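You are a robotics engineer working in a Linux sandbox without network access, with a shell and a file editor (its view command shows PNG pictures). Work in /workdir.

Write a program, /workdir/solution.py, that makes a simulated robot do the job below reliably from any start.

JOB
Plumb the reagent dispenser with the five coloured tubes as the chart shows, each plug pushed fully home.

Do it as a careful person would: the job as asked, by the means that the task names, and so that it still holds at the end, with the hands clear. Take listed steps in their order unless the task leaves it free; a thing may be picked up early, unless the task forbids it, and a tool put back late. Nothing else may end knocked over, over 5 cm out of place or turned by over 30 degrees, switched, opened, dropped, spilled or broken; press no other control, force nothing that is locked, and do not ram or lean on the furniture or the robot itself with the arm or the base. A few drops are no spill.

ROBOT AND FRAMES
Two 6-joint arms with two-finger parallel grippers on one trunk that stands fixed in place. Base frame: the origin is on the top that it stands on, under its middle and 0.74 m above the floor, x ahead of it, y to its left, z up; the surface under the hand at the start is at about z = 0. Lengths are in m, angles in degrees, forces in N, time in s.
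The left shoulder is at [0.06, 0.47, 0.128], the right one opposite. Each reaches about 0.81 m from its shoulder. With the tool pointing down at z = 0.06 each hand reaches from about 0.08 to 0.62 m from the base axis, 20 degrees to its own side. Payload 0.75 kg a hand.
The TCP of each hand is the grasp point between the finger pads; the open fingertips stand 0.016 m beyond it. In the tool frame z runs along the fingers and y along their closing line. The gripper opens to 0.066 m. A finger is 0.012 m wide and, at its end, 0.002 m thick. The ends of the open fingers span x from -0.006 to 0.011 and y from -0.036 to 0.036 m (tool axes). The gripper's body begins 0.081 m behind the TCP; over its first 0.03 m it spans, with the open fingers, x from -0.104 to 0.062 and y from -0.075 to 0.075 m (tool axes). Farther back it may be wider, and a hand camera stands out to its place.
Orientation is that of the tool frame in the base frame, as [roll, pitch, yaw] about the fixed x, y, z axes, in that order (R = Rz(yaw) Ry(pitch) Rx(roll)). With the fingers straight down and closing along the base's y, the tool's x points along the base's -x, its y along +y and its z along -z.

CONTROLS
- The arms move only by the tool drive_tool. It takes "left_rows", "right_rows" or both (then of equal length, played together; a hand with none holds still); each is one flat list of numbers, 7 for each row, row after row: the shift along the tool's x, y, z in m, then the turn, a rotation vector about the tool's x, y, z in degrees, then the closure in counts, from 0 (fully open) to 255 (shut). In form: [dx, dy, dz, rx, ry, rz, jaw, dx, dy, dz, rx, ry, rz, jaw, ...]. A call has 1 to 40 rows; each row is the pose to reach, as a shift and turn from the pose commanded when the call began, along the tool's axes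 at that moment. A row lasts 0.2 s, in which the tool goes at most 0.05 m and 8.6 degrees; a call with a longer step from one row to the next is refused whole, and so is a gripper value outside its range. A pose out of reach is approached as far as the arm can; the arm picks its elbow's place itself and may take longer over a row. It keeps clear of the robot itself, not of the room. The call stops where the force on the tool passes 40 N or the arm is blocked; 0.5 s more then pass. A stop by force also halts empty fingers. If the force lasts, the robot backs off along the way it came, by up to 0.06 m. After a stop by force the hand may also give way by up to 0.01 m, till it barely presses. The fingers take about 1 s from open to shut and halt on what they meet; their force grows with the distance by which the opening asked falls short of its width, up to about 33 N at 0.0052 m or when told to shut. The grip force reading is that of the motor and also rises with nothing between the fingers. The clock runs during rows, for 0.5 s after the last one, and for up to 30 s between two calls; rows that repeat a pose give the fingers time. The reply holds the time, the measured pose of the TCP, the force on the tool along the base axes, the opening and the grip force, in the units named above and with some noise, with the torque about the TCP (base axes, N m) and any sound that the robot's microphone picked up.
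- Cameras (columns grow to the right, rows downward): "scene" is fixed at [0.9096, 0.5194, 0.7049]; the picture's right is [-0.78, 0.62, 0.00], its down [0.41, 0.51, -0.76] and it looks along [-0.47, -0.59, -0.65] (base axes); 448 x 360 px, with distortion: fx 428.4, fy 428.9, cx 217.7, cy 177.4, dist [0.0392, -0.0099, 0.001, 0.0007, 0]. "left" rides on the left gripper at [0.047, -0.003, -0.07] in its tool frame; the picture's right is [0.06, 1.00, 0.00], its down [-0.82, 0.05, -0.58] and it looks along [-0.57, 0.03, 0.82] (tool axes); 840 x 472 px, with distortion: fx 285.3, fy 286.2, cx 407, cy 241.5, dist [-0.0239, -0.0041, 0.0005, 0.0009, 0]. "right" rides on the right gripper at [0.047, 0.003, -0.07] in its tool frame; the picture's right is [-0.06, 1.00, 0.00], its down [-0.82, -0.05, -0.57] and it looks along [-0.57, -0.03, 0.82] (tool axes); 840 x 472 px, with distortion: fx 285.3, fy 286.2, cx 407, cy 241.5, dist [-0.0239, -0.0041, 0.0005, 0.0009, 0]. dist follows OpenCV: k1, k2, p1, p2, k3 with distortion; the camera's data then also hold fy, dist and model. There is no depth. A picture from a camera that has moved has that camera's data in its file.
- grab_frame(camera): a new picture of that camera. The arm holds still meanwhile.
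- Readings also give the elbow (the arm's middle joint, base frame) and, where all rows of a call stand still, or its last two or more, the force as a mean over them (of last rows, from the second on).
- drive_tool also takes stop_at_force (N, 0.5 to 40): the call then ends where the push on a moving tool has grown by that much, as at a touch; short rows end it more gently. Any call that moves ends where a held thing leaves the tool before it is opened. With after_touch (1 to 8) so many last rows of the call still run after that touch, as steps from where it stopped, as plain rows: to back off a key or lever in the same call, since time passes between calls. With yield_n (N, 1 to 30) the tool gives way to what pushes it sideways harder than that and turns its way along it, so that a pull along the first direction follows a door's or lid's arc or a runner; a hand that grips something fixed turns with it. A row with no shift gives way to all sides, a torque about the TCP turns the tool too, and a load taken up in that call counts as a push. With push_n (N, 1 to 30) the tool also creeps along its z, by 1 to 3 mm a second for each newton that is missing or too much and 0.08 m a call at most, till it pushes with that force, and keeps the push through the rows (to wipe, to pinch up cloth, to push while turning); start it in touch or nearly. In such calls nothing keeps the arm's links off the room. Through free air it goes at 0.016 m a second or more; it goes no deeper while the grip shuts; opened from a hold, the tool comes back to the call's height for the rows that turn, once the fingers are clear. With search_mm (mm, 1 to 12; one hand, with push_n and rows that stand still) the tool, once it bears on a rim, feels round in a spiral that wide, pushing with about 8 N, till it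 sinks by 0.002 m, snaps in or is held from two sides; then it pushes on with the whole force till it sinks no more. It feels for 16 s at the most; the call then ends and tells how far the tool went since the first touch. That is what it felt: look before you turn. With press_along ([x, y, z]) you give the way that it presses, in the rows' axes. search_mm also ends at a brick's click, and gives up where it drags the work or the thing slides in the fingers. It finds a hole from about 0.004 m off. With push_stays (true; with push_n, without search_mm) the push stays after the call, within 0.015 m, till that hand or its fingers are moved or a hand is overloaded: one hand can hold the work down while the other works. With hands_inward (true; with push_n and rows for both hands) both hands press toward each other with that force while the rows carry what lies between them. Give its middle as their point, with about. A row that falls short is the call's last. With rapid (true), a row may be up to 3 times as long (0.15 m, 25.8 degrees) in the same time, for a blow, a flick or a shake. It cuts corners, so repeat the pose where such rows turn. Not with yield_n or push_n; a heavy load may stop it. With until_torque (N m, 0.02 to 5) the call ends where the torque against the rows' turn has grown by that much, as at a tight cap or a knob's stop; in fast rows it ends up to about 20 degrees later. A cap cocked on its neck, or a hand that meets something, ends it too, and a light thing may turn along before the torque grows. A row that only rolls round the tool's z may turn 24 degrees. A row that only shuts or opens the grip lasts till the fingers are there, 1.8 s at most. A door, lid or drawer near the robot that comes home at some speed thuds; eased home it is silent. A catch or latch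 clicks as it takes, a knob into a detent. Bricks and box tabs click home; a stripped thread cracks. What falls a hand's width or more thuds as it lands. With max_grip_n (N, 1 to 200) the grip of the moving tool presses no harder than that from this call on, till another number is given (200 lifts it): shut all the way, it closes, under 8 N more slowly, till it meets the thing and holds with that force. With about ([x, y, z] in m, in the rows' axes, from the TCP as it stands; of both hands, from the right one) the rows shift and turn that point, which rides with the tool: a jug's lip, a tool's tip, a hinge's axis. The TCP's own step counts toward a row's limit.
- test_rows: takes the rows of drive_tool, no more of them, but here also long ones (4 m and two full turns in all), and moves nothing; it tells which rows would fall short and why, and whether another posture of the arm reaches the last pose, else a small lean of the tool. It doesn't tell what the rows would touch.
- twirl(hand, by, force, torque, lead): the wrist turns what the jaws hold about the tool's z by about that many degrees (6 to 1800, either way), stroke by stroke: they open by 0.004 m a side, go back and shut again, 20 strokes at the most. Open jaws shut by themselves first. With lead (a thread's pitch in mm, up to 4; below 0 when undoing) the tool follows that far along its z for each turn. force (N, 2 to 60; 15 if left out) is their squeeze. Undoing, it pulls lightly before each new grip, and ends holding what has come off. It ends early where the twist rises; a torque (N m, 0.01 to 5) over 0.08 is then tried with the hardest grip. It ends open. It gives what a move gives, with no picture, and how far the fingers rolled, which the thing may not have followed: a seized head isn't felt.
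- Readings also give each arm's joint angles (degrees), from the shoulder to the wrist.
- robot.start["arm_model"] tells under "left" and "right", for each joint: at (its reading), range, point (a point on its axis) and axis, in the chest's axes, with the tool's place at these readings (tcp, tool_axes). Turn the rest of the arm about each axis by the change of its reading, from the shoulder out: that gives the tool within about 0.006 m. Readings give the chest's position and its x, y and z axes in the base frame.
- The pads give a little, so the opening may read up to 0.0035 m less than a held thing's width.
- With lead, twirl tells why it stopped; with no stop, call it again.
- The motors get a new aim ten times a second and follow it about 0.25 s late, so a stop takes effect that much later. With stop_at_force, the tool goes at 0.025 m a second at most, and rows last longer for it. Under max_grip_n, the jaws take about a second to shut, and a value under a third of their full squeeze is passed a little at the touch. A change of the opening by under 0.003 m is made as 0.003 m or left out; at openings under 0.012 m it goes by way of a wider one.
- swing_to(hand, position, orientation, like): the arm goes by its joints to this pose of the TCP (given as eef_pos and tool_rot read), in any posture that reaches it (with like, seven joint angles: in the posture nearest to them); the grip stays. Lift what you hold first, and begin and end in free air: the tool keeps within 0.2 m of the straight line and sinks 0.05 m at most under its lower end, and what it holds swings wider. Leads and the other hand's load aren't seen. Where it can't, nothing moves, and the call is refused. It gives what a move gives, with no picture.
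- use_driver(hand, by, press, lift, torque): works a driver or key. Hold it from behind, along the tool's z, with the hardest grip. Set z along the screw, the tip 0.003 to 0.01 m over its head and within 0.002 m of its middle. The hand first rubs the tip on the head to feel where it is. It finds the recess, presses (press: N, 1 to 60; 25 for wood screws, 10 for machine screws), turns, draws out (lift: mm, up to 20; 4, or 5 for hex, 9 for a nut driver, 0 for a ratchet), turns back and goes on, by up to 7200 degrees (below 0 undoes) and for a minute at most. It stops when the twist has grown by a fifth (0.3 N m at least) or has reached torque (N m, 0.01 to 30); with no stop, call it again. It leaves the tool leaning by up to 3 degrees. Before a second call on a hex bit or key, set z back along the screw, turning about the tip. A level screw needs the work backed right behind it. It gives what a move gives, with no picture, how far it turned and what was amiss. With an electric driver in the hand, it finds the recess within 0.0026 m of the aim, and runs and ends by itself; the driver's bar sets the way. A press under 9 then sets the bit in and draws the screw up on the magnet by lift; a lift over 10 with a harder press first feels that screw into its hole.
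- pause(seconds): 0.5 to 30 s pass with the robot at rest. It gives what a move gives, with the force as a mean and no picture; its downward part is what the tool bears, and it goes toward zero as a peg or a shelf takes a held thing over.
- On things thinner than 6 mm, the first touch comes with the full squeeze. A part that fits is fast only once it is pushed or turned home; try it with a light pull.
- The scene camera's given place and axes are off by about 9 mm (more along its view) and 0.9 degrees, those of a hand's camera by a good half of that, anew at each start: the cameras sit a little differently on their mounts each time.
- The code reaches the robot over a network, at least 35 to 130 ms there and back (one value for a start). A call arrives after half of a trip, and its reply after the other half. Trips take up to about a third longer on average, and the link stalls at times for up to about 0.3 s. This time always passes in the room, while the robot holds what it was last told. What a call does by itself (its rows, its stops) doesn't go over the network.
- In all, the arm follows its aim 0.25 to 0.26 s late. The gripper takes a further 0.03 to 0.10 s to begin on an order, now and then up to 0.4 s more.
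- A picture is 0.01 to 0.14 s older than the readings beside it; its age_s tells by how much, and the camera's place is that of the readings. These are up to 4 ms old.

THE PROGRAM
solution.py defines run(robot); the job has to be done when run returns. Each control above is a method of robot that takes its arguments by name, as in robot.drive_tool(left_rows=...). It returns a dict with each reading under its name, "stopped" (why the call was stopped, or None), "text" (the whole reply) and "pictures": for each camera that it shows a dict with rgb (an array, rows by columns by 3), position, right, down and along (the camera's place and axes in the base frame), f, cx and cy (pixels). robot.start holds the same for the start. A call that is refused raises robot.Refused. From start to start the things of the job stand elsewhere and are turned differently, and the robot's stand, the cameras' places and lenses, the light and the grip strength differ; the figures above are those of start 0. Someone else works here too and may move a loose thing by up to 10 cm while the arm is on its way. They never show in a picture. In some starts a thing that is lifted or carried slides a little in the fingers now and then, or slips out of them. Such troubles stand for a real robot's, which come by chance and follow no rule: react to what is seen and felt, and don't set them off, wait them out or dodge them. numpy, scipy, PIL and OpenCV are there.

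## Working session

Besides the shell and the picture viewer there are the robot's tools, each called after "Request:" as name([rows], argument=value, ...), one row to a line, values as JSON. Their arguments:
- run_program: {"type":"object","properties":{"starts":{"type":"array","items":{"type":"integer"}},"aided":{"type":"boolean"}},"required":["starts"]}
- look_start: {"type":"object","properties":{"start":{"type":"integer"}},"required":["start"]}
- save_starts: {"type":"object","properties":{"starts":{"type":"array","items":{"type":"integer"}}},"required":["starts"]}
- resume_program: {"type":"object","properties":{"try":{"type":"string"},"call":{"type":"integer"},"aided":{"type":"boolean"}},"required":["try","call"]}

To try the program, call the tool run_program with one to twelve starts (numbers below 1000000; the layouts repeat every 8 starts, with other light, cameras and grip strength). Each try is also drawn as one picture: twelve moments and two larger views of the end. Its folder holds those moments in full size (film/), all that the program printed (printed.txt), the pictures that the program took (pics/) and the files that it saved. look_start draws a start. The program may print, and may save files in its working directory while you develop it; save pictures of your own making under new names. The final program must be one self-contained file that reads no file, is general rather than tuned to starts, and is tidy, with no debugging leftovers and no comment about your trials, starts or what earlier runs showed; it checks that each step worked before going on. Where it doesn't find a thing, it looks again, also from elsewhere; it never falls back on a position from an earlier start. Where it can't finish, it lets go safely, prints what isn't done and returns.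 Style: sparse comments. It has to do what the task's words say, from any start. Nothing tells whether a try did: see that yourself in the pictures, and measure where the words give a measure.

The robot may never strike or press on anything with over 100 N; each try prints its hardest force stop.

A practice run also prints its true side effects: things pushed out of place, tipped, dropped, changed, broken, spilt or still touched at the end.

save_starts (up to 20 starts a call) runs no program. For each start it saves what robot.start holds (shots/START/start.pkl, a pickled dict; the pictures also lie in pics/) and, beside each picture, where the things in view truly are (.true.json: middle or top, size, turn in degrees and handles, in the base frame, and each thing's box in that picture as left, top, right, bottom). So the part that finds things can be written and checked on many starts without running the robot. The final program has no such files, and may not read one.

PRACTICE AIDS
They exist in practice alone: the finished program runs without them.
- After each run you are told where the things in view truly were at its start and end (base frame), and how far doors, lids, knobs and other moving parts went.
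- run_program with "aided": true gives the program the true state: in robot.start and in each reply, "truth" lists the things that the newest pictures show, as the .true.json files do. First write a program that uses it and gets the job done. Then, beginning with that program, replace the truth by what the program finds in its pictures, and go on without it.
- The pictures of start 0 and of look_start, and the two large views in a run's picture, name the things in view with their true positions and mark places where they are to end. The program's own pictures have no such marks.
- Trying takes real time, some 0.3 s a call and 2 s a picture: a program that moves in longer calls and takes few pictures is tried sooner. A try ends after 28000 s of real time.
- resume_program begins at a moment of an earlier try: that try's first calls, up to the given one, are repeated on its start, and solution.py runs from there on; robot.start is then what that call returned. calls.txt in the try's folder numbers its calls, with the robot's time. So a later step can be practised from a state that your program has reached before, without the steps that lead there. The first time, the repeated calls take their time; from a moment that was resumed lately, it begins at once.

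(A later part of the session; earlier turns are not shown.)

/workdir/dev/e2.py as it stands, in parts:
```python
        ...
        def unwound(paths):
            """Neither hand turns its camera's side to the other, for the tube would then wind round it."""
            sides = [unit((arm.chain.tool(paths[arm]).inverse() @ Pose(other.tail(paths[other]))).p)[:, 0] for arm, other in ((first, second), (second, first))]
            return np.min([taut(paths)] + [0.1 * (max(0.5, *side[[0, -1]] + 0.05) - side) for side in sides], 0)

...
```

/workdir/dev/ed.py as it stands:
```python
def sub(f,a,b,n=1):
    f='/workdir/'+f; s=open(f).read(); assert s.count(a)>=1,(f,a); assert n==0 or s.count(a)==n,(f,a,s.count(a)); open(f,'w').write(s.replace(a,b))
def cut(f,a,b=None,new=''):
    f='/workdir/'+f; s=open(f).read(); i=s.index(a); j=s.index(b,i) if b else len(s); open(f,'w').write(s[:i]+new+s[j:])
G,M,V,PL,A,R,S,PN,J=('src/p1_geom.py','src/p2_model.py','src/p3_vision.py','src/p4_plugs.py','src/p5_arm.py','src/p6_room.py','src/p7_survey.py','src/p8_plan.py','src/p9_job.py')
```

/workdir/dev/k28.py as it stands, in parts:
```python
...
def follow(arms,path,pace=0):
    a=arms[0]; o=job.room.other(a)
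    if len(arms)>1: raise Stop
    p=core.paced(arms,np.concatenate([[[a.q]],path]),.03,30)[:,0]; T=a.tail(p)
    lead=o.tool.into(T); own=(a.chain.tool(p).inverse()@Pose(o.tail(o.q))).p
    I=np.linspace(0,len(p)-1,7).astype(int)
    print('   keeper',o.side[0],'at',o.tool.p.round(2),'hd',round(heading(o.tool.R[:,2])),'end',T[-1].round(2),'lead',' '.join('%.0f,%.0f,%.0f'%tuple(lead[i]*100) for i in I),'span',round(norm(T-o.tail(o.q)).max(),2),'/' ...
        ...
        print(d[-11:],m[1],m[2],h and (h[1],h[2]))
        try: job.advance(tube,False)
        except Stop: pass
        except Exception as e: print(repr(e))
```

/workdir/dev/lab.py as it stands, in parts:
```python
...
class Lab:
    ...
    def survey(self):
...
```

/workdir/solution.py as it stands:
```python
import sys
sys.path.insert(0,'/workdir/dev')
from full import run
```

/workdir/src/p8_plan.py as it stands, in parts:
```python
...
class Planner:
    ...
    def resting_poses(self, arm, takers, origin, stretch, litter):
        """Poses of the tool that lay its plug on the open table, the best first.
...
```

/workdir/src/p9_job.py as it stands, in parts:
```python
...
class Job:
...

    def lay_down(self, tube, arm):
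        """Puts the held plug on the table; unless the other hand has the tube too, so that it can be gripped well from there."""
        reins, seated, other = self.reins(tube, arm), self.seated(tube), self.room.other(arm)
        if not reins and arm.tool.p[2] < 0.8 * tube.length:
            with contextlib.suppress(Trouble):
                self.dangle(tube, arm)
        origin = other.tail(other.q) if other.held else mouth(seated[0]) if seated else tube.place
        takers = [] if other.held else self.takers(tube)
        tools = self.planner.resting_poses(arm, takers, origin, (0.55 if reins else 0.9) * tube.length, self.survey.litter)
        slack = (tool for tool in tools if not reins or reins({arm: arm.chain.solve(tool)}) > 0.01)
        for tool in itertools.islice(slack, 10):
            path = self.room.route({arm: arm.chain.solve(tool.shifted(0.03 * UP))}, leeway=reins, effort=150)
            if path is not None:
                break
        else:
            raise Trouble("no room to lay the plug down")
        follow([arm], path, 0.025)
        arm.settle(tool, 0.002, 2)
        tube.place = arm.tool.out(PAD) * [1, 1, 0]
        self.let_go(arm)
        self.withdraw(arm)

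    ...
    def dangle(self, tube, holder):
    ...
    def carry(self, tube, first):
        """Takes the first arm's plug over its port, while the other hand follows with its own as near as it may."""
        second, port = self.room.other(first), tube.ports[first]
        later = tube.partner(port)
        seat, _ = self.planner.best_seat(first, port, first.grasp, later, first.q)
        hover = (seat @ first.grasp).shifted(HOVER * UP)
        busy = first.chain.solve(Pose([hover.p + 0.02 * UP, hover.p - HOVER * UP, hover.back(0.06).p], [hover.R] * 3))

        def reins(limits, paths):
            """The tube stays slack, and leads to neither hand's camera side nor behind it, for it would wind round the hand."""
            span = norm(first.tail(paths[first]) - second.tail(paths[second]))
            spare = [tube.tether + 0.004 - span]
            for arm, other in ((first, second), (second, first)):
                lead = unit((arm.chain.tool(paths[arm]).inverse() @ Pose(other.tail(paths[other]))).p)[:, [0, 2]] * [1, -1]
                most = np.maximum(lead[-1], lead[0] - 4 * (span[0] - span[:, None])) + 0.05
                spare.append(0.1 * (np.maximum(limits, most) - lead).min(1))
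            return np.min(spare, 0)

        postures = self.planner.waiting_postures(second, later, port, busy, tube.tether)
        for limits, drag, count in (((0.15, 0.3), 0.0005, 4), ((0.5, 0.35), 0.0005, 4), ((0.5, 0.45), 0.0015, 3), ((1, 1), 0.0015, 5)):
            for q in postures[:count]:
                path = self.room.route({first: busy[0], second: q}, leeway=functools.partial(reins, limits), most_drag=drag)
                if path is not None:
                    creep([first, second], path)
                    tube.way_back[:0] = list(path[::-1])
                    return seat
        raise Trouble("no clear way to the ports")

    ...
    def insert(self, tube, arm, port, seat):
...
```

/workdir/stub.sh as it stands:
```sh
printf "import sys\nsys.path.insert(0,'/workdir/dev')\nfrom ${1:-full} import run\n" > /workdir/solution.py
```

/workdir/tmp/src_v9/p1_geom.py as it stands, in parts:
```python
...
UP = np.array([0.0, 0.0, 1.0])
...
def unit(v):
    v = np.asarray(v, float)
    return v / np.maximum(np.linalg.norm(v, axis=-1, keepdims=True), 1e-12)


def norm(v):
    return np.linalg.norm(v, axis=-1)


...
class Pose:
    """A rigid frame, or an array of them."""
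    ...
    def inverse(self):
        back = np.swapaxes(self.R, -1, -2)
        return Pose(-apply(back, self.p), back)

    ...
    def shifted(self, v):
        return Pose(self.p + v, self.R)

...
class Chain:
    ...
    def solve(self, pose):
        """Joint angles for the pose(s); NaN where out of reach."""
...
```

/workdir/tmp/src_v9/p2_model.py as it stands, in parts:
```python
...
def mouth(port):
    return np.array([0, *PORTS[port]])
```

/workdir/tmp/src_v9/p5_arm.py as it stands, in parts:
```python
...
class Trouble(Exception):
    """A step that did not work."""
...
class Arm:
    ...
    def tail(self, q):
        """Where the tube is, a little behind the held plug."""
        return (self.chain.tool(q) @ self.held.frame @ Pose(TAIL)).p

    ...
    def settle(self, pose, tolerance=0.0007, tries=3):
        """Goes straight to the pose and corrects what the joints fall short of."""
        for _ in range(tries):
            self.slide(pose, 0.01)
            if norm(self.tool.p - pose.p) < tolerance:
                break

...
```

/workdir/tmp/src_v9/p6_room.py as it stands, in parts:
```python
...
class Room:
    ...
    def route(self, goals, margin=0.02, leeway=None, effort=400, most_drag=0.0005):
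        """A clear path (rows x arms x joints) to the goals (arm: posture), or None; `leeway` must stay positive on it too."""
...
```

```bash
cd /workdir && python - <<'E'
import sys; sys.path.insert(0,'/workdir/dev')
from ed import *
cut(J,'''        def reins(limits, paths):''','''        postures = self.planner.waiting_postures''','')
sub(J,'leeway=functools.partial(reins, limits), most_drag=drag)','leeway=functools.partial(self.unwound, tube, limits), most_drag=drag)')
cut(J,'    def lay_down(self, tube, arm):','        follow([arm], path, 0.025)\n        arm.settle(tool, 0.002, 2)','''    def unwound(self, tube, limits, paths):
        """A test for paths with the tube in both hands: it stays slack, and leads to neither hand's camera side nor behind it."""
        postures = dict(zip(self.arms, np.broadcast_arrays(*(paths.get(arm, arm.q) for arm in self.arms))))
        tails = {arm: arm.tail(q) for arm, q in postures.items()}
        span = norm(np.subtract(*tails.values()))
        spare = [max(tube.tether, span[0]) + 0.004 - span]
        for arm, q in postures.items():
            lead = unit((arm.chain.tool(q).inverse() @ Pose(tails[self.room.other(arm)])).p)[:, [0, 2]] * [1, -1]
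            most = np.maximum(lead[-1], lead[0] - 4 * (span[0] - span[:, None])) + 0.05
            spare.append(0.1 * (np.maximum(limits, most) - lead).min(1))
        return np.min(spare, 0)

    def lay_down(self, tube, arm):
        """Puts the held plug on the table; unless the other hand has the tube too, so that it can be gripped well from there."""
        reins, seated, other = self.reins(tube, arm), self.seated(tube), self.room.other(arm)
        if not reins and arm.tool.p[2] < 0.8 * tube.length:
            with contextlib.suppress(Trouble):
                self.dangle(tube, arm)
        origin = other.tail(other.q) if other.held else mouth(seated[0]) if seated else tube.place
        takers = [] if other.held else self.takers(tube)
        tools = self.planner.resting_poses(arm, takers, origin, (0.55 if reins else 0.9) * tube.length, self.survey.litter)
        tools = list(itertools.islice((tool for tool in tools if not reins or reins({arm: arm.chain.solve(tool)}) > 0.01), 10))
        tests = [functools.partial(self.unwound, tube, limits) for limits in ((0.5, 0.35), (1, 0.55), (1, 1))] if other.held else [reins]
        for test, tool in itertools.product(tests, tools):
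            path = self.room.route({arm: arm.chain.solve(tool.shifted(0.03 * UP))}, leeway=test, effort=150)
            if path is not None:
                break
        else:
            raise Trouble("no room to lay the plug down")
''')
E
cd dev; sed -i 's/        try: job.advance(tube,False)/        T0=time.process_time(); u0=Job.unwound; Job.unwound=lambda s,t,l,p:(LIM.append(l),u0(s,t,l,p))[1]; LIM=[]\n        try: job.advance(tube,False)/; s/except Stop: pass/except Stop: print("   limits",LIM[-1:],"cpu",round(time.process_time()-T0)); Job.unwound=u0/' k28.py; python k28.py 058 055 041 2>&1 | cut -c1-230
```

```text
058_start80 471 yellow ('[ 0.11 -0.03  0.1 ]', '[ 0.029 -0.045  0.156]')
   keeper r at [0.13 0.02 0.08] hd -6 end [0.09 0.33 0.04] lead -31,0,-20 -29,6,-7 -17,13,3 -4,23,3 -2,33,-5 -4,34,0 7,31,-3 span 0.35 / 0.36
   limits [(0.5, 0.35)] cpu 6
058_start82 606 green ('[0.11 0.09 0.1 ]', '[0.138 0.092 0.128]')
   keeper l at [0.1  0.1  0.15] hd -36 end [ 0.12 -0.04  0.07] lead -18,1,-9 -16,2,-1 -16,-4,7 -15,0,3 -18,1,2 -9,-2,9 -2,-10,12 span 0.18 / 0.2
   limits [(0.5, 0.35)] cpu 7
058_start83 622 green ('[0.11 0.06 0.13]', '[0.153 0.102 0.178]')
   keeper l at [0.13 0.06 0.16] hd 0 end [0.12 0.   0.05] lead -18,-3,-7 -15,-6,0 -18,-9,-2 -15,-14,0 -7,-13,4 1,-11,5 11,-5,1 span 0.19 / 0.2
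   limits [(0.5, 0.35)] cpu 2
058_start85 306 orange ('[0.11 0.09 0.07]', '[0.071 0.067 0.099]')
   keeper l at [0.01 0.06 0.13] hd -134 end [0.07 0.03 0.04] lead -13,4,-15 -14,5,-13 -17,-3,-10 -12,-1,-4 -7,7,-3 2,7,-1 10,5,2 span 0.19 / 0.2
   limits [(0.5, 0.35)] cpu 2
058_start85 654 green ('[0.14 0.06 0.07]', '[0.166 0.041 0.095]')
   keeper r at [0.16 0.06 0.12] hd 11 end [0.13 0.21 0.05] lead -19,2,-6 -16,5,-4 -13,9,-1 -9,13,2 -4,15,4 1,17,4 6,15,2 span 0.18 / 0.2
   limits [(0.5, 0.35)] cpu 2
055_start72 447 yellow ('[0.11 0.03 0.07]', '[0.11  0.009 0.06 ]')
   keeper l at [0.11 0.02 0.09] hd -88 end [ 0.13 -0.17  0.04] lead -32,1,-17 -31,10,-8 -27,14,1 -16,14,8 -8,14,10 -8,14,22 -8,1,19 span 0.34 / 0.35
   limits [(0.5, 0.35)] cpu 2
055_start74 596 green ('[0.11 0.06 0.13]', '[0.16  0.075 0.161]')
   keeper l at [0.11 0.04 0.13] hd -14 end [ 0.11 -0.06  0.04] lead -18,-5,-8 -18,-7,-3 -15,-9,4 -10,-5,9 -4,-4,12 4,-6,12 9,-8,6 span 0.18 / 0.19
   limits [(0.5, 0.35)] cpu 2
055_start75 585 green ('[0.11 0.09 0.1 ]', '[0.114 0.068 0.129]')
   keeper l at [0.1  0.09 0.16] hd -75 end [ 0.12 -0.03  0.05] lead -15,-0,-13 -14,3,-9 -17,6,-2 -19,8,5 -15,7,12 -11,1,16 -3,-2,15 span 0.2 / 0.2
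   limits [(0.5, 0.35)] cpu 2
041_start56 347 yellow ('[0.14 0.03 0.07]', '[0.156 0.004 0.059]')
   keeper l at [0.11 0.03 0.09] hd -82 end [ 0.13 -0.21  0.04] lead -32,1,-17 -29,5,-9 -25,8,1 -22,9,9 -21,7,20 -17,2,27 -10,-1,22 span 0.33 / 0.35
   limits [(0.5, 0.35)] cpu 2
041_start58 442 green ('[0.11 0.06 0.1 ]', '[0.131 0.094 0.112]')
   keeper l at [0.11 0.05 0.13] hd -10 end [ 0.06 -0.06  0.05] lead -17,-4,-9 -20,-5,-2 -17,-9,5 -10,-14,6 -3,-17,4 5,-15,2 11,-9,1 span 0.19 / 0.19
   limits [(0.5, 0.35)] cpu 2
```

```bash
cd /workdir; wc -l src/*.py; cat build.py; ls
```

```text
   329 src/p1_geom.py
    44 src/p2_model.py
   410 src/p3_vision.py
   267 src/p4_plugs.py
   239 src/p5_arm.py
   190 src/p6_room.py
   232 src/p7_survey.py
   238 src/p8_plan.py
   639 src/p9_job.py
  2588 total
import glob
s=''.join(open(f).read() for f in sorted(glob.glob('/workdir/src/p*.py')))
open('/workdir/solution.py','w').write(s)
__pycache__
build.py
dev
pics
runs
shots
solution.py
src
start0
stub.sh
tmp
```

```bash
cd /workdir; sed -n 1,520p src/p9_job.py
```

```text
# ---------------------------------------------------------------- the job

PROBES = 0.001 * np.array([(1.3, 0), (2.9, 0), (-0.3, 0), (1.6, 0), (4.2, 0), (-1.6, 0), (1.6, 1.5), (1.6, -1.5), (3.2, 0)])
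FORCES = (8, 11, 14, 17, 20, 23, 26)
PLUG_GAP = (0.0115, 0.0175)
CATCHING_GAP = 0.036


class Tube:
    """What is known of one tube; `ports` tells which arm takes which port, in their order."""

    def __init__(self, colour, ports, plugs):
        self.colour, self.ports, self.missed, self.way_back, self.regrips = colour, ports, [], [], 0
        a, b = (mouth(port) for port in ports.values())
        self.middle = (a + b) / 2
        self.place = plugs[0].frame.p if plugs else self.middle * [0, 1, 0] + [0.14, 0, 0]
        self.length = 0.23 + 0.77 * abs(a[1] - b[1])
        self.between_tails, self.tether = self.length - 2 * norm(TAIL), self.length - 0.1

    def partner(self, port):
        return next(other for other in self.ports.values() if other != port)

    def arm_for(self, port):
        return next(arm for arm, own in self.ports.items() if own == port)


class Job:
    def __init__(self, robot):
        self.link = Link(robot)
        self.arms = [Arm(self.link, side) for side in SIDES]
        self.room = Room(self.arms)
        self.survey, self.planner = Survey(self.link, self.room), Planner(self.room)
        self.tubes, self.unsure = [], {}

    # ---- taking hold and letting go

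    def grab(self, arm, plug):
        expected = arm.tool.inverse() @ plug.frame
        arm.grip(0)
        if not PLUG_GAP[0] < arm.gap < PLUG_GAP[1]:
            raise Trouble("the fingers did not close on the plug")
        arm.held = Plug(plug.colour, plug_frame(expected.p * [1, 0, 1], expected.R[:, 2] * [1, 0, 1], expected.R[:, 0]))
        arm.leans = [arm.held.lean]

    def close_in(self, arm, plug, frame, grasp, last=0.02):
        """From a stand-off, homes in on the plug by eye and takes it; the last look is from `last` metres back."""
        first = None
        for back in (0.05, 0.02, last, last, last):
            arm.settle((frame @ grasp).back(back), 0.002, 1 if back else 2)
            before, plug = plug, follow_plug(plug, arm.look())
            if plug is None or (plug.lying and (norm(plug.frame.p - before.frame.p) > 0.009 or angle(plug.axis, before.axis) > 20)):
                raise Trouble("the plug is no longer where it was")
            first = first or plug
            if norm(plug.frame.p - first.frame.p) > 0.035:
                raise Trouble("the plug moves away from the hand")
            frame = plug_frame(plug.frame.p, plug.axis * [1, 1, not plug.lying], frame.R[:, 0])
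            if back == last and norm(plug.frame.p - before.frame.p) < 0.004:
                break
        arm.settle(frame @ grasp, tries=2)
        self.grab(arm, plug)

    @staticmethod
    def inspect(arm):
        """Measures how the plug sits in the fingers, unless it is hidden; returns the picture."""
        view, colour = arm.look(), arm.held.colour
        if arm.gap < PLUG_GAP[0]:
            raise Trouble("the plug slipped out of the fingers")
        own = view.at(arm.mount)
        own.mask = np.zeros_like(view.mask)
        fit = fit_held(own, arm.held)
        if fit.match > 0.37:
            # The camera sees the plug side on, so one picture can misjudge its lean.
            plug = Plug(colour, fit.frame)
            arm.leans = arm.leans[-2:] + [plug.lean]
            arm.held = Plug(colour, refine_plug([own], colour, plug.tipped(np.median(arm.leans)).frame, 0.003, 1, (3, 2, 2), True).frame)
        return view

    def takers(self, tube):
        """The port for which each arm would take a loose plug of the tube."""
        seated = self.seated(tube)
        if not seated:
            return tube.ports
        port = tube.partner(seated[0])
        return {arm: port for arm in self.arms if arm is tube.arm_for(port) or self.planner.seat_room(arm, grasp_pose(), port, seated[0]) > 0.003}

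    def suits(self, tube, arm, grasp, well=False):
        """Whether the arm can plug in what it holds with this grasp; `well` asks for about as good a grasp as any."""
        port = self.takers(tube).get(arm)
        if port is None:
            return False
        spare, best = (self.planner.seat_room(arm, one, port, tube.partner(port)) for one in (grasp, grasp_pose()))
        return spare > -0.001 and (not well or (41 < angle(grasp.R[:, 2], UP) < 68 and spare > min(0.002, best - 0.004)))

    def ways_to_pick(self, tube, plugs):
        ways, takers = [], self.takers(tube)
        for arm, plug in itertools.product(self.arms, plugs):
            others = [Post((0, 0), BODY_RADIUS, (-0.012, 0.02), p.frame) for p in plugs if p is not plug]
            missed = sum(norm(plug.frame.p - place) < 0.015 for place in tube.missed)
            port = takers.get(arm) or next(iter(takers.values()))
            for cost, frame, grasp in self.planner.grasps_for(arm, plug, port, tube.partner(port), others=others)[:8]:
                ways.append((cost + missed * (2 + 2 * self.room.random.random()), arm, plug, frame, grasp))
        return sorted(ways, key=lambda way: way[0])

    def fetch(self, tube, plug):
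        """Draws in a plug that lies too far out for a proper grasp, pinching it whichever way a hand can; tells whether one could."""
        for arm, start, end in self.planner.pulls(plug)[:4]:
            self.survey.make_way(arm)
            path = self.room.route({arm: arm.chain.solve(start.shifted(0.04 * UP))})
            if path is not None:
                arm.grip(WIDE)
                follow([arm], path)
                arm.settle(start, 0.002, 2)
                arm.grip(0)
                tube.place = end.out(PAD)
                arm.slide(end, 0.01)
                arm.grip(WIDE)
                arm.slide(end.shifted(0.04 * UP))
                return True
        return False

    def pick(self, tube, choosy=False):
        """Takes a loose plug of the tube; when `choosy`, only if it is soon found and can be gripped well enough to be plugged in."""
        ways, seated = [], self.seated(tube)
        for plugs in itertools.islice(self.survey.search(tube.colour, tube.place), 4 if choosy else None):
            if seated and plugs:
                plugs = plugs[:1]
                self.room.thicket.span(tube.colour, [seat_frame(seated[0], 0).out(TAIL), plugs[0].frame.out(TAIL)], tube.between_tails)
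                for view in self.survey.views:
                    self.room.thicket.carve(view, self.room.screens())
            if ways := self.ways_to_pick(tube, plugs):
                break
            if not choosy and any(self.fetch(tube, plug) for plug in plugs if plug.lying and plug.frame.p[0] > 0.15):
                return
        ways = [way for way in ways if not choosy or self.suits(tube, way[1], way[-1])]
        for _, arm, plug, frame, grasp in ways[:4]:
            self.survey.make_way(arm)
            path = self.room.route({arm: arm.chain.solve((frame @ grasp).back(0.05))})
            if path is not None:
                break
        else:
            raise Trouble("no loose plug within reach")
        self.room.thicket.drop(tube.colour)
        tube.place = plug.frame.p
        tube.missed.append(plug.frame.p)
        sides = finger_room(frame, [other for other in plugs if other is not plug]) if grasp.R[1, 1] ** 2 > 0.99 else (OPEN / 2,) * 2
        arm.grip(sum(sides))
        follow([arm], path)
        self.close_in(arm, plug, frame, grasp.shifted([0, (sides[1] - sides[0]) / 2, 0]))
        tube.missed.pop()
        arm.slide(arm.tool.back(0.02).shifted(0.02 * UP))
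        self.inspect(arm)

    def reins(self, tube, arm):
        """A test for paths of the arm that keeps the tube slack, where its other end is fixed or held."""
        other = self.room.other(arm)
        ends = [seat_frame(port, 0).out(TAIL) for port in self.seated(tube)] + ([other.tail(other.q)] if other.held else [])
        if not ends:
            return None
        most = max(tube.tether - 0.015, norm(arm.tail(arm.q) - ends[0]) + 0.004)
        return lambda paths: most - norm(arm.tail(paths[arm]) - ends[0])

    def unwound(self, tube, limits, paths):
        """A test for paths with the tube in both hands: it stays slack, and leads to neither hand's camera side nor behind it."""
        postures = dict(zip(self.arms, np.broadcast_arrays(*(paths.get(arm, arm.q) for arm in self.arms))))
        tails = {arm: arm.tail(q) for arm, q in postures.items()}
        span = norm(np.subtract(*tails.values()))
        spare = [max(tube.tether, span[0]) + 0.004 - span]
        for arm, q in postures.items():
            lead = unit((arm.chain.tool(q).inverse() @ Pose(tails[self.room.other(arm)])).p)[:, [0, 2]] * [1, -1]
            most = np.maximum(lead[-1], lead[0] - 4 * (span[0] - span[:, None])) + 0.05
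            spare.append(0.1 * (np.maximum(limits, most) - lead).min(1))
        return np.min(spare, 0)

    def lay_down(self, tube, arm):
        """Puts the held plug on the table; unless the other hand has the tube too, so that it can be gripped well from there."""
        reins, seated, other = self.reins(tube, arm), self.seated(tube), self.room.other(arm)
        if not reins and arm.tool.p[2] < 0.8 * tube.length:
            with contextlib.suppress(Trouble):
                self.dangle(tube, arm)
        origin = other.tail(other.q) if other.held else mouth(seated[0]) if seated else tube.place
        takers = [] if other.held else self.takers(tube)
        tools = self.planner.resting_poses(arm, takers, origin, (0.55 if reins else 0.9) * tube.length, self.survey.litter)
        tools = list(itertools.islice((tool for tool in tools if not reins or reins({arm: arm.chain.solve(tool)}) > 0.01), 10))
        tests = [functools.partial(self.unwound, tube, limits) for limits in ((0.5, 0.35), (1, 0.55), (1, 1))] if other.held else [reins]
        for test, tool in itertools.product(tests, tools):
            path = self.room.route({arm: arm.chain.solve(tool.shifted(0.03 * UP))}, leeway=test, effort=150)
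            if path is not None:
                break
        else:
            raise Trouble("no room to lay the plug down")
        follow([arm], path, 0.025)
        arm.settle(tool, 0.002, 2)
        tube.place = arm.tool.out(PAD) * [1, 1, 0]
        self.let_go(arm)
        self.withdraw(arm)

    def hand_over(self, tube, arm):
        """Leaves the tube to the other hand, so that this one can take its plug afresh."""
        tube.regrips += 1
        if tube.way_back:
            path, tube.way_back = np.array(tube.way_back), []
            follow(list(tube.ports), path, 0.025)
        if self.room.other(arm).tool.p[2] - arm.tool.p[2] < 0.6 * tube.length:
            self.lay_down(tube, arm)
        else:
            tube.place = arm.tool.out(PAD)
            tube.missed.append(tube.place)
            self.let_go(arm)

    @staticmethod
    def let_go(arm):
        arm.grip(0.027)
        arm.slide(arm.tool.back(0.035), 0.012)

    def ways_out(self, arm, aside):
        """Paths by which the hand may step aside by so much and draw back, the straightest and clearest first."""
        ways, start = [], arm.tool.shifted(aside * arm.tool.R[:, 1] + 0.6 * abs(aside) * UP)
        for k, (back, up) in enumerate(((0.07, 0), (0.06, 0.025), (0.045, 0.05), (0.03, 0.07), (0, 0.08))):
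            path = np.vstack([arm.chain.solve(line) for line in (arm.tool.line_to(start), start.line_to(start.back(back).shifted(up * UP)))])
            if arm.chain.slack(path).min() > -2 and self.room.clearance(arm, path).min() > min(self.room.clearance(arm, arm.q) - 0.002, 0.005):
                ways.append((0.3 * k + 100 * self.room.brush(arm, path).sum(-1).mean(), path[:, None]))
        return [path for _, path in sorted(ways, key=lambda way: way[0])]

    def withdraw(self, arm):
        """Draws the hand out from under the tube that it has let go of; narrowed fingers shed a loop that lies round one of them."""
        arm.grip(0.008)
        ways = [path for aside in (0, 0.035, -0.035) for path in self.ways_out(arm, aside)[:1]]
        for path in ways:
            with contextlib.suppress(Trouble):
                creep([arm], path)
                return
        if ways:
            raise Trouble("the hand does not come free of the tube")

    def give_way(self, tube, arm):
        """Parks the empty hand without taking it through the tube."""
        ends = [seat_frame(port, 0).out(TAIL) for port in self.seated(tube)] + [other.tail(other.q) for other in self.holders()]
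        if len(ends) == 2:
            self.room.thicket.span(tube.colour, ends, tube.between_tails)
        elif self.holders():
            self.room.thicket.span(tube.colour, [ends[0], tube.place], norm(ends[0] - tube.place) + 0.01)
        try:
            self.survey.park(arm)
        finally:
            if len(self.seated(tube)) < 2:
                self.room.thicket.drop(tube.colour)

    # ---- getting the second plug into the other hand

    def plugging_posture(self, tube, arm):
        port = tube.ports[arm]
        return arm.chain.solve(self.planner.best_seat(arm, port, grasp_pose(), tube.partner(port))[0] @ grasp_pose())

    def present(self, tube, holder, rotations, offsets):
        """Holds the tube so that its free plug hangs where the other hand can get at it."""
        near = self.plugging_posture(tube, self.room.other(holder))
        for tool, place in self.planner.hanging_holds(holder, rotations, offsets, tube.middle, near, tube.missed)[:6]:
            q = holder.chain.solve(tool)
            if self.room.route({holder: q}, 0.03) is not None:
                if len(rise := self.planner.steep_way(holder, q, tube.length)):
                    follow([holder], rise[:, None], 0.025)
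                self.room.go({holder: q}, 0.025, margin=0.03)
                tube.place = place
                return
        raise Trouble("no room to let the tube hang")

    def dangle(self, tube, holder):
        g = grid(yaw=np.arange(-120, 121, 15), pitch=(-15, 0, 15, 30, 50), roll=np.arange(0, 360, 30))
        rotations = rz(g["yaw"]) @ ry(90 + g["pitch"]) @ rz(g["roll"])
        rotations = rotations[(rotations @ holder.held.axis)[:, 2] > -0.05]
        axes = rotations @ holder.held.axis
        bend = np.radians(angle(axes, UP))[:, None] / 2
        hang = (0.15 * (1 - np.cos(bend)) - tube.length) * UP - 0.11 * np.sin(bend) * level(heading(axes))
        self.present(tube, holder, rotations, rotations @ holder.held.frame.p + hang)

    def still_view(self, arm, view, colour):
        """Waits till the tube has stopped swinging; returns a picture from where the arm is."""
        for seconds in (0.5, 8, 8, 8, 8):
            self.link.wait(seconds)
            before, view = view, arm.look()
            if np.sum((view.layer(colour) > 0.6) & (before.gaps(colour) > 2.5)) < 25:
                break
        return view

    def spot_hanging(self, tube, catcher, place, near):
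        """The plug that hangs near this place, and the course of its tube."""
        holder = self.room.other(catcher)
        top = holder.tail(holder.q)
        tools, cost = self.planner.catch_costs(catcher, place, near)
        best = tools[np.argmin(cost)]
        facing, views = heading(best.R[:, 2]), []
        self.room.hanging = [Post(place[:2], 0.05, (0, top[2]))]
        for wide, rise in ((40, 0), (45, 0), (60, 0), (90, 0.08), (180, 0.08)):
            postures = self.room.viewpoints(catcher, place + rise * UP, (0.2, 0.27), (20, 55), (facing - wide, facing + wide), 4000, catcher.chain.solve(best), wide)
            eyes = [view.pose.p for view in views] + [9 * UP]
            view = self.survey.view(catcher, postures[cdist((catcher.chain.tool(postures) @ catcher.mount).p, eyes).min(1) > 0.07])
            if view is not None:
                views = views[-2:] + [view if views else self.still_view(catcher, view, tube.colour)]
                for plug in self.survey.plugs_in(views, tube.colour) if views[1:] else []:
                    hangs = norm(plug.frame.p - top) < tube.length and plug.frame.p[2] < top[2] - 0.06
                    if hangs and (rise or norm((plug.frame.p - place)[:2]) < 0.1):
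                        self.room.hanging = []
                        return plug, hanging_tube(views, plug, top)
        raise Trouble("the free plug was not found")

    def take_hanging(self, tube, holder, catcher):
        port, near = tube.ports[catcher], self.plugging_posture(tube, catcher)
        for good in (4.5, 7, np.inf):
            plug, cord = self.spot_hanging(tube, catcher, tube.place, near)
            slack_or_taut = Cord(np.vstack([cord.points, np.linspace(plug.frame.out(TAIL), holder.tail(holder.q), 40)]))
            ways = [] if plug.lying else self.planner.grasps_for(catcher, plug, port, tube.partner(port), cord=slack_or_taut, near=near)
            self.room.hanging = [cord, Post(plug.frame.p[:2], 0.012, (0, plug.frame.p[2]))]
            paths = ((self.room.route({catcher: catcher.chain.solve((frame @ grasp).back(0.05))}), frame, grasp) for cost, frame, grasp in ways[:4] if cost < good)
            if way := next((way for way in paths if way[0] is not None), None):
                break
            if norm((plug.frame.p - holder.tool.p)[:2]) > 0.12:
                raise Trouble("the hanging tube has caught on something")
            turns = rz(np.arange(-45, 46, 15))
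            offset = plug.frame.p - holder.tool.p - 0.03 * UP * (plug.frame.p[2] < 0.03)
            self.survey.park(catcher)
            self.room.hanging = []
            self.present(tube, holder, turns @ holder.tool.R, turns @ offset)
        else:
            raise Trouble("the free plug is out of reach")
        path, frame, grasp = way
        catcher.grip(CATCHING_GAP)
        follow([catcher], path)
        try:
            self.close_in(catcher, plug, frame, grasp, last=0)
        except Trouble:
            catcher.grip(CATCHING_GAP)
            catcher.slide(catcher.tool.back(0.05))
            raise

    def catch(self, tube, holder):
        """Lets the tube hang from one hand and takes its free plug with the other."""
        catcher, tube.way_back = self.room.other(holder), []
        self.give_way(tube, catcher)
        self.dangle(tube, holder)
        try:
            self.take_hanging(tube, holder, catcher)
        except Trouble:
            tube.missed.append(tube.place)
            self.survey.make_way(holder)
            raise
        finally:
            self.room.hanging = []
        for arm in self.arms:
            self.inspect(arm)
        tube.tether = max(norm(holder.tail(holder.q) - catcher.tail(catcher.q)), 0.6 * tube.length)

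    # ---- plugging in

    def carry(self, tube, first):
        """Takes the first arm's plug over its port, while the other hand follows with its own as near as it may."""
        second, port = self.room.other(first), tube.ports[first]
        later = tube.partner(port)
        seat, _ = self.planner.best_seat(first, port, first.grasp, later, first.q)
        hover = (seat @ first.grasp).shifted(HOVER * UP)
        busy = first.chain.solve(Pose([hover.p + 0.02 * UP, hover.p - HOVER * UP, hover.back(0.06).p], [hover.R] * 3))

        postures = self.planner.waiting_postures(second, later, port, busy, tube.tether)
        for limits, drag, count in (((0.15, 0.3), 0.0005, 4), ((0.5, 0.35), 0.0005, 4), ((0.5, 0.45), 0.0015, 3), ((1, 1), 0.0015, 5)):
            for q in postures[:count]:
                path = self.room.route({first: busy[0], second: q}, leeway=functools.partial(self.unwound, tube, limits), most_drag=drag)
                if path is not None:
                    creep([first, second], path)
                    tube.way_back[:0] = list(path[::-1])
                    return seat
        raise Trouble("no clear way to the ports")

    def follow_on(self, tube, arm, port):
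        """Takes the second plug of a tube over its port."""
        seat, _ = self.planner.best_seat(arm, port, arm.grasp, tube.partner(port), arm.q)
        creep([arm], self.room.way({arm: arm.chain.solve((seat @ arm.grasp).shifted((HOVER + 0.02) * UP))}, leeway=self.reins(tube, arm)))
        return seat

    def locate(self, arm, port):
        """What has to be put before the arm's poses to make them true near this port."""
        view = self.inspect(arm)
        body = Post((0, 0), BODY_RADIUS + 0.001, (-0.02, BODY_HALF + 0.001))
        nose = Post((0, 0), NOSE.radius + 0.001, (0, NOSE.z[1] + 0.001))
        fit = sight_port(view, port, self.room.plugged, [part.placed(arm.tool @ arm.held.frame) for part in (body, nose)])
        return fit.frame @ view.pose.inverse() if fit.found > 14 else Pose()

    def align(self, arm, port, seat):
        """Brings the plug's nose over the bore by eye; returns the seat and the tool's pose for it, as the arm's readings have them."""
        home = seat @ arm.grasp
        for attempt in range(5):
            arm.settle(home.shifted(HOVER * UP), 0.001, 2)
            goal = self.locate(arm, port).inverse() @ seat
            tilt = (goal @ arm.grasp).step_to(arm.tool)[3:]
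            # The plug has some play between the pads, so the last of its tilt is only halved.
            tip = goal.out(NOSE.z[1] * UP)
            home = Pose(tip, turn(tilt * (0.5 if attempt else 0))) @ (goal @ arm.grasp).shifted(-tip)
            miss = (arm.tool @ arm.held.frame).out(NOSE.z[1] * UP) - tip - HOVER * UP
            if norm(miss) < 0.0035 and norm(tilt) < np.radians(4 + 1.5 * attempt):
                return goal, home
        raise Trouble(f"the plug could not be lined up with {port}")

    @staticmethod
    def height(arm, goal):
        return (arm.tool @ arm.held.frame).p[2] - goal.p[2]

    def find_bore(self, arm, port, seat):
        """Feels for the bore with light pushes till the nose is in it; returns the seat as the arm's own readings have it."""
        for attempt, (ahead, aside) in enumerate(PROBES):
            if attempt % 3 == 0:
                arm.leans = arm.leans[-1:] if attempt else arm.leans
                goal, aligned = self.align(arm, port, seat)
            home = aligned.shifted(goal.R @ [-ahead, aside, 0])
            arm.settle(home.shifted(0.013 * UP), 0.0007, 2)
            arm.press(home.shifted(0.01 * UP), 1)
            arm.press(home.shifted(0.0085 * UP), 4)
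            if 0.0082 < self.height(arm, goal) < 0.0102:
                arm.press(home.shifted(0.0075 * UP), 7)
            if self.height(arm, goal) < 0.0082:
                self.inspect(arm)
                if angle(arm.tool.R @ arm.held.axis, -UP) > 18:
                    raise Trouble("the plug has tipped in the fingers")
                if self.height(arm, goal) < 0.0092:
                    return goal
        raise Trouble(f"the bore of {port} was not found")

    def insert(self, tube, arm, port, seat):
        self.link.heard, tube.place = "", mouth(port) * [0, 1, 0] + [0.06, 0, 0]
        try:
            goal = self.find_bore(arm, port, seat)
        except Trouble:
            arm.slide(arm.tool.shifted(0.02 * UP))
            raise
        self.room.plugged[port], self.unsure[port] = tube.colour, arm
        self.push_home(arm, port, goal, fresh=True)

    def push_home(self, arm, port, goal, fresh=False):
        """Pushes ever harder till one push after the snap, lets go and checks by eye; a plug that is `fresh` in its port has to snap."""
        home = goal @ arm.grasp
        home = home.shifted((arm.tool.p - home.p) * [1, 1, 0])
        try:
            for force in FORCES:
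                last = "snap" in self.link.heard
                arm.press(home.shifted(max(self.height(arm, goal) - 0.003, -0.001) * UP), force)
                if last or self.height(arm, goal) < -0.004:
                    break
            arm.press(arm.tool, 0)
        finally:
            self.let_go(arm)
        height, _ = self.examine(arm, port)
        self.withdraw(arm)
        snapped = "snap" in self.link.heard
        if not (snapped if height is None else height < PROUD and (snapped or not fresh)):
            raise Trouble(f"the plug in {port} is not home")
        del self.unsure[port]

    def examine(self, arm, port):
        """How far the plug in the port is from home (None if unseen), and the correction for the arm's poses."""
        view = arm.look()
        true = view.at(sight_port(view, port, self.room.plugged, []).frame)
        return standing_height(true, port, self.room.plugged[port]), true.pose @ view.pose.inverse()

    def retake(self, tube, arm, port):
        """Grips the plug that is in the port; returns its seat as the arm's own readings have it."""
        seat, _ = self.planner.best_seat(arm, port, grasp_pose(), tube.partner(port), arm.q)
        if not self.room.other(arm).held:
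            self.survey.make_way(arm)
        arm.grip(0.027)
        self.room.go({arm: arm.chain.solve((seat @ grasp_pose()).back(0.04))})
        height, correction = self.examine(arm, port)
        goal = correction.inverse() @ seat
        plug = Plug(tube.colour, goal.shifted(max(height or 0, 0) * UP))
        arm.settle((plug.frame @ grasp_pose()).back(0.015), 0.002, 1)
        arm.settle(plug.frame @ grasp_pose(), tries=2)
        try:
            self.grab(arm, plug)
        except Trouble:
            if height is None and arm.gap < PLUG_GAP[0]:
                self.forget(port)
            self.let_go(arm)
            raise
        self.link.heard = ""
        return goal

    def forget(self, port):
        del self.room.plugged[port]
        self.unsure.pop(port, None)

    def unplug(self, tube, arm, port):
        if port.startswith("bottle"):
            raise Trouble(f"pulling the plug would lift {port}")
        goal = self.retake(tube, arm, port)
        self.unsure[port], start = arm, arm.tool
        for force in FORCES:
            arm.press(start.shifted((self.height(arm, goal) + 0.003) * UP), -force)
            if self.height(arm, goal) > 0.008:
                break
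        else:
            self.let_go(arm)
            raise Trouble(f"the plug in {port} does not come out")
        self.forget(port)
        arm.slide(start.shifted(0.035 * UP), 0.01)
        self.inspect(arm)

    # ---- the course of the work

    def seated(self, tube):
        return [port for port in tube.ports.values() if port in self.room.plugged]

    def holders(self):
        return [arm for arm in self.arms if arm.held]

    def done(self, tube):
        return all(port in self.room.plugged and port not in self.unsure for port in tube.ports.values())

    def advance(self, tube, stuck):
        """Does the next step for the tube from whatever state it is in; when `stuck` there, goes a step back instead."""
        seated, holders, first = self.seated(tube), self.holders(), next(iter(tube.ports))
        unsure = [port for port in seated if port in self.unsure]
        poor = [arm for arm in holders if stuck or not self.suits(tube, arm, arm.grasp, not seated and tube.regrips < 2)]
```

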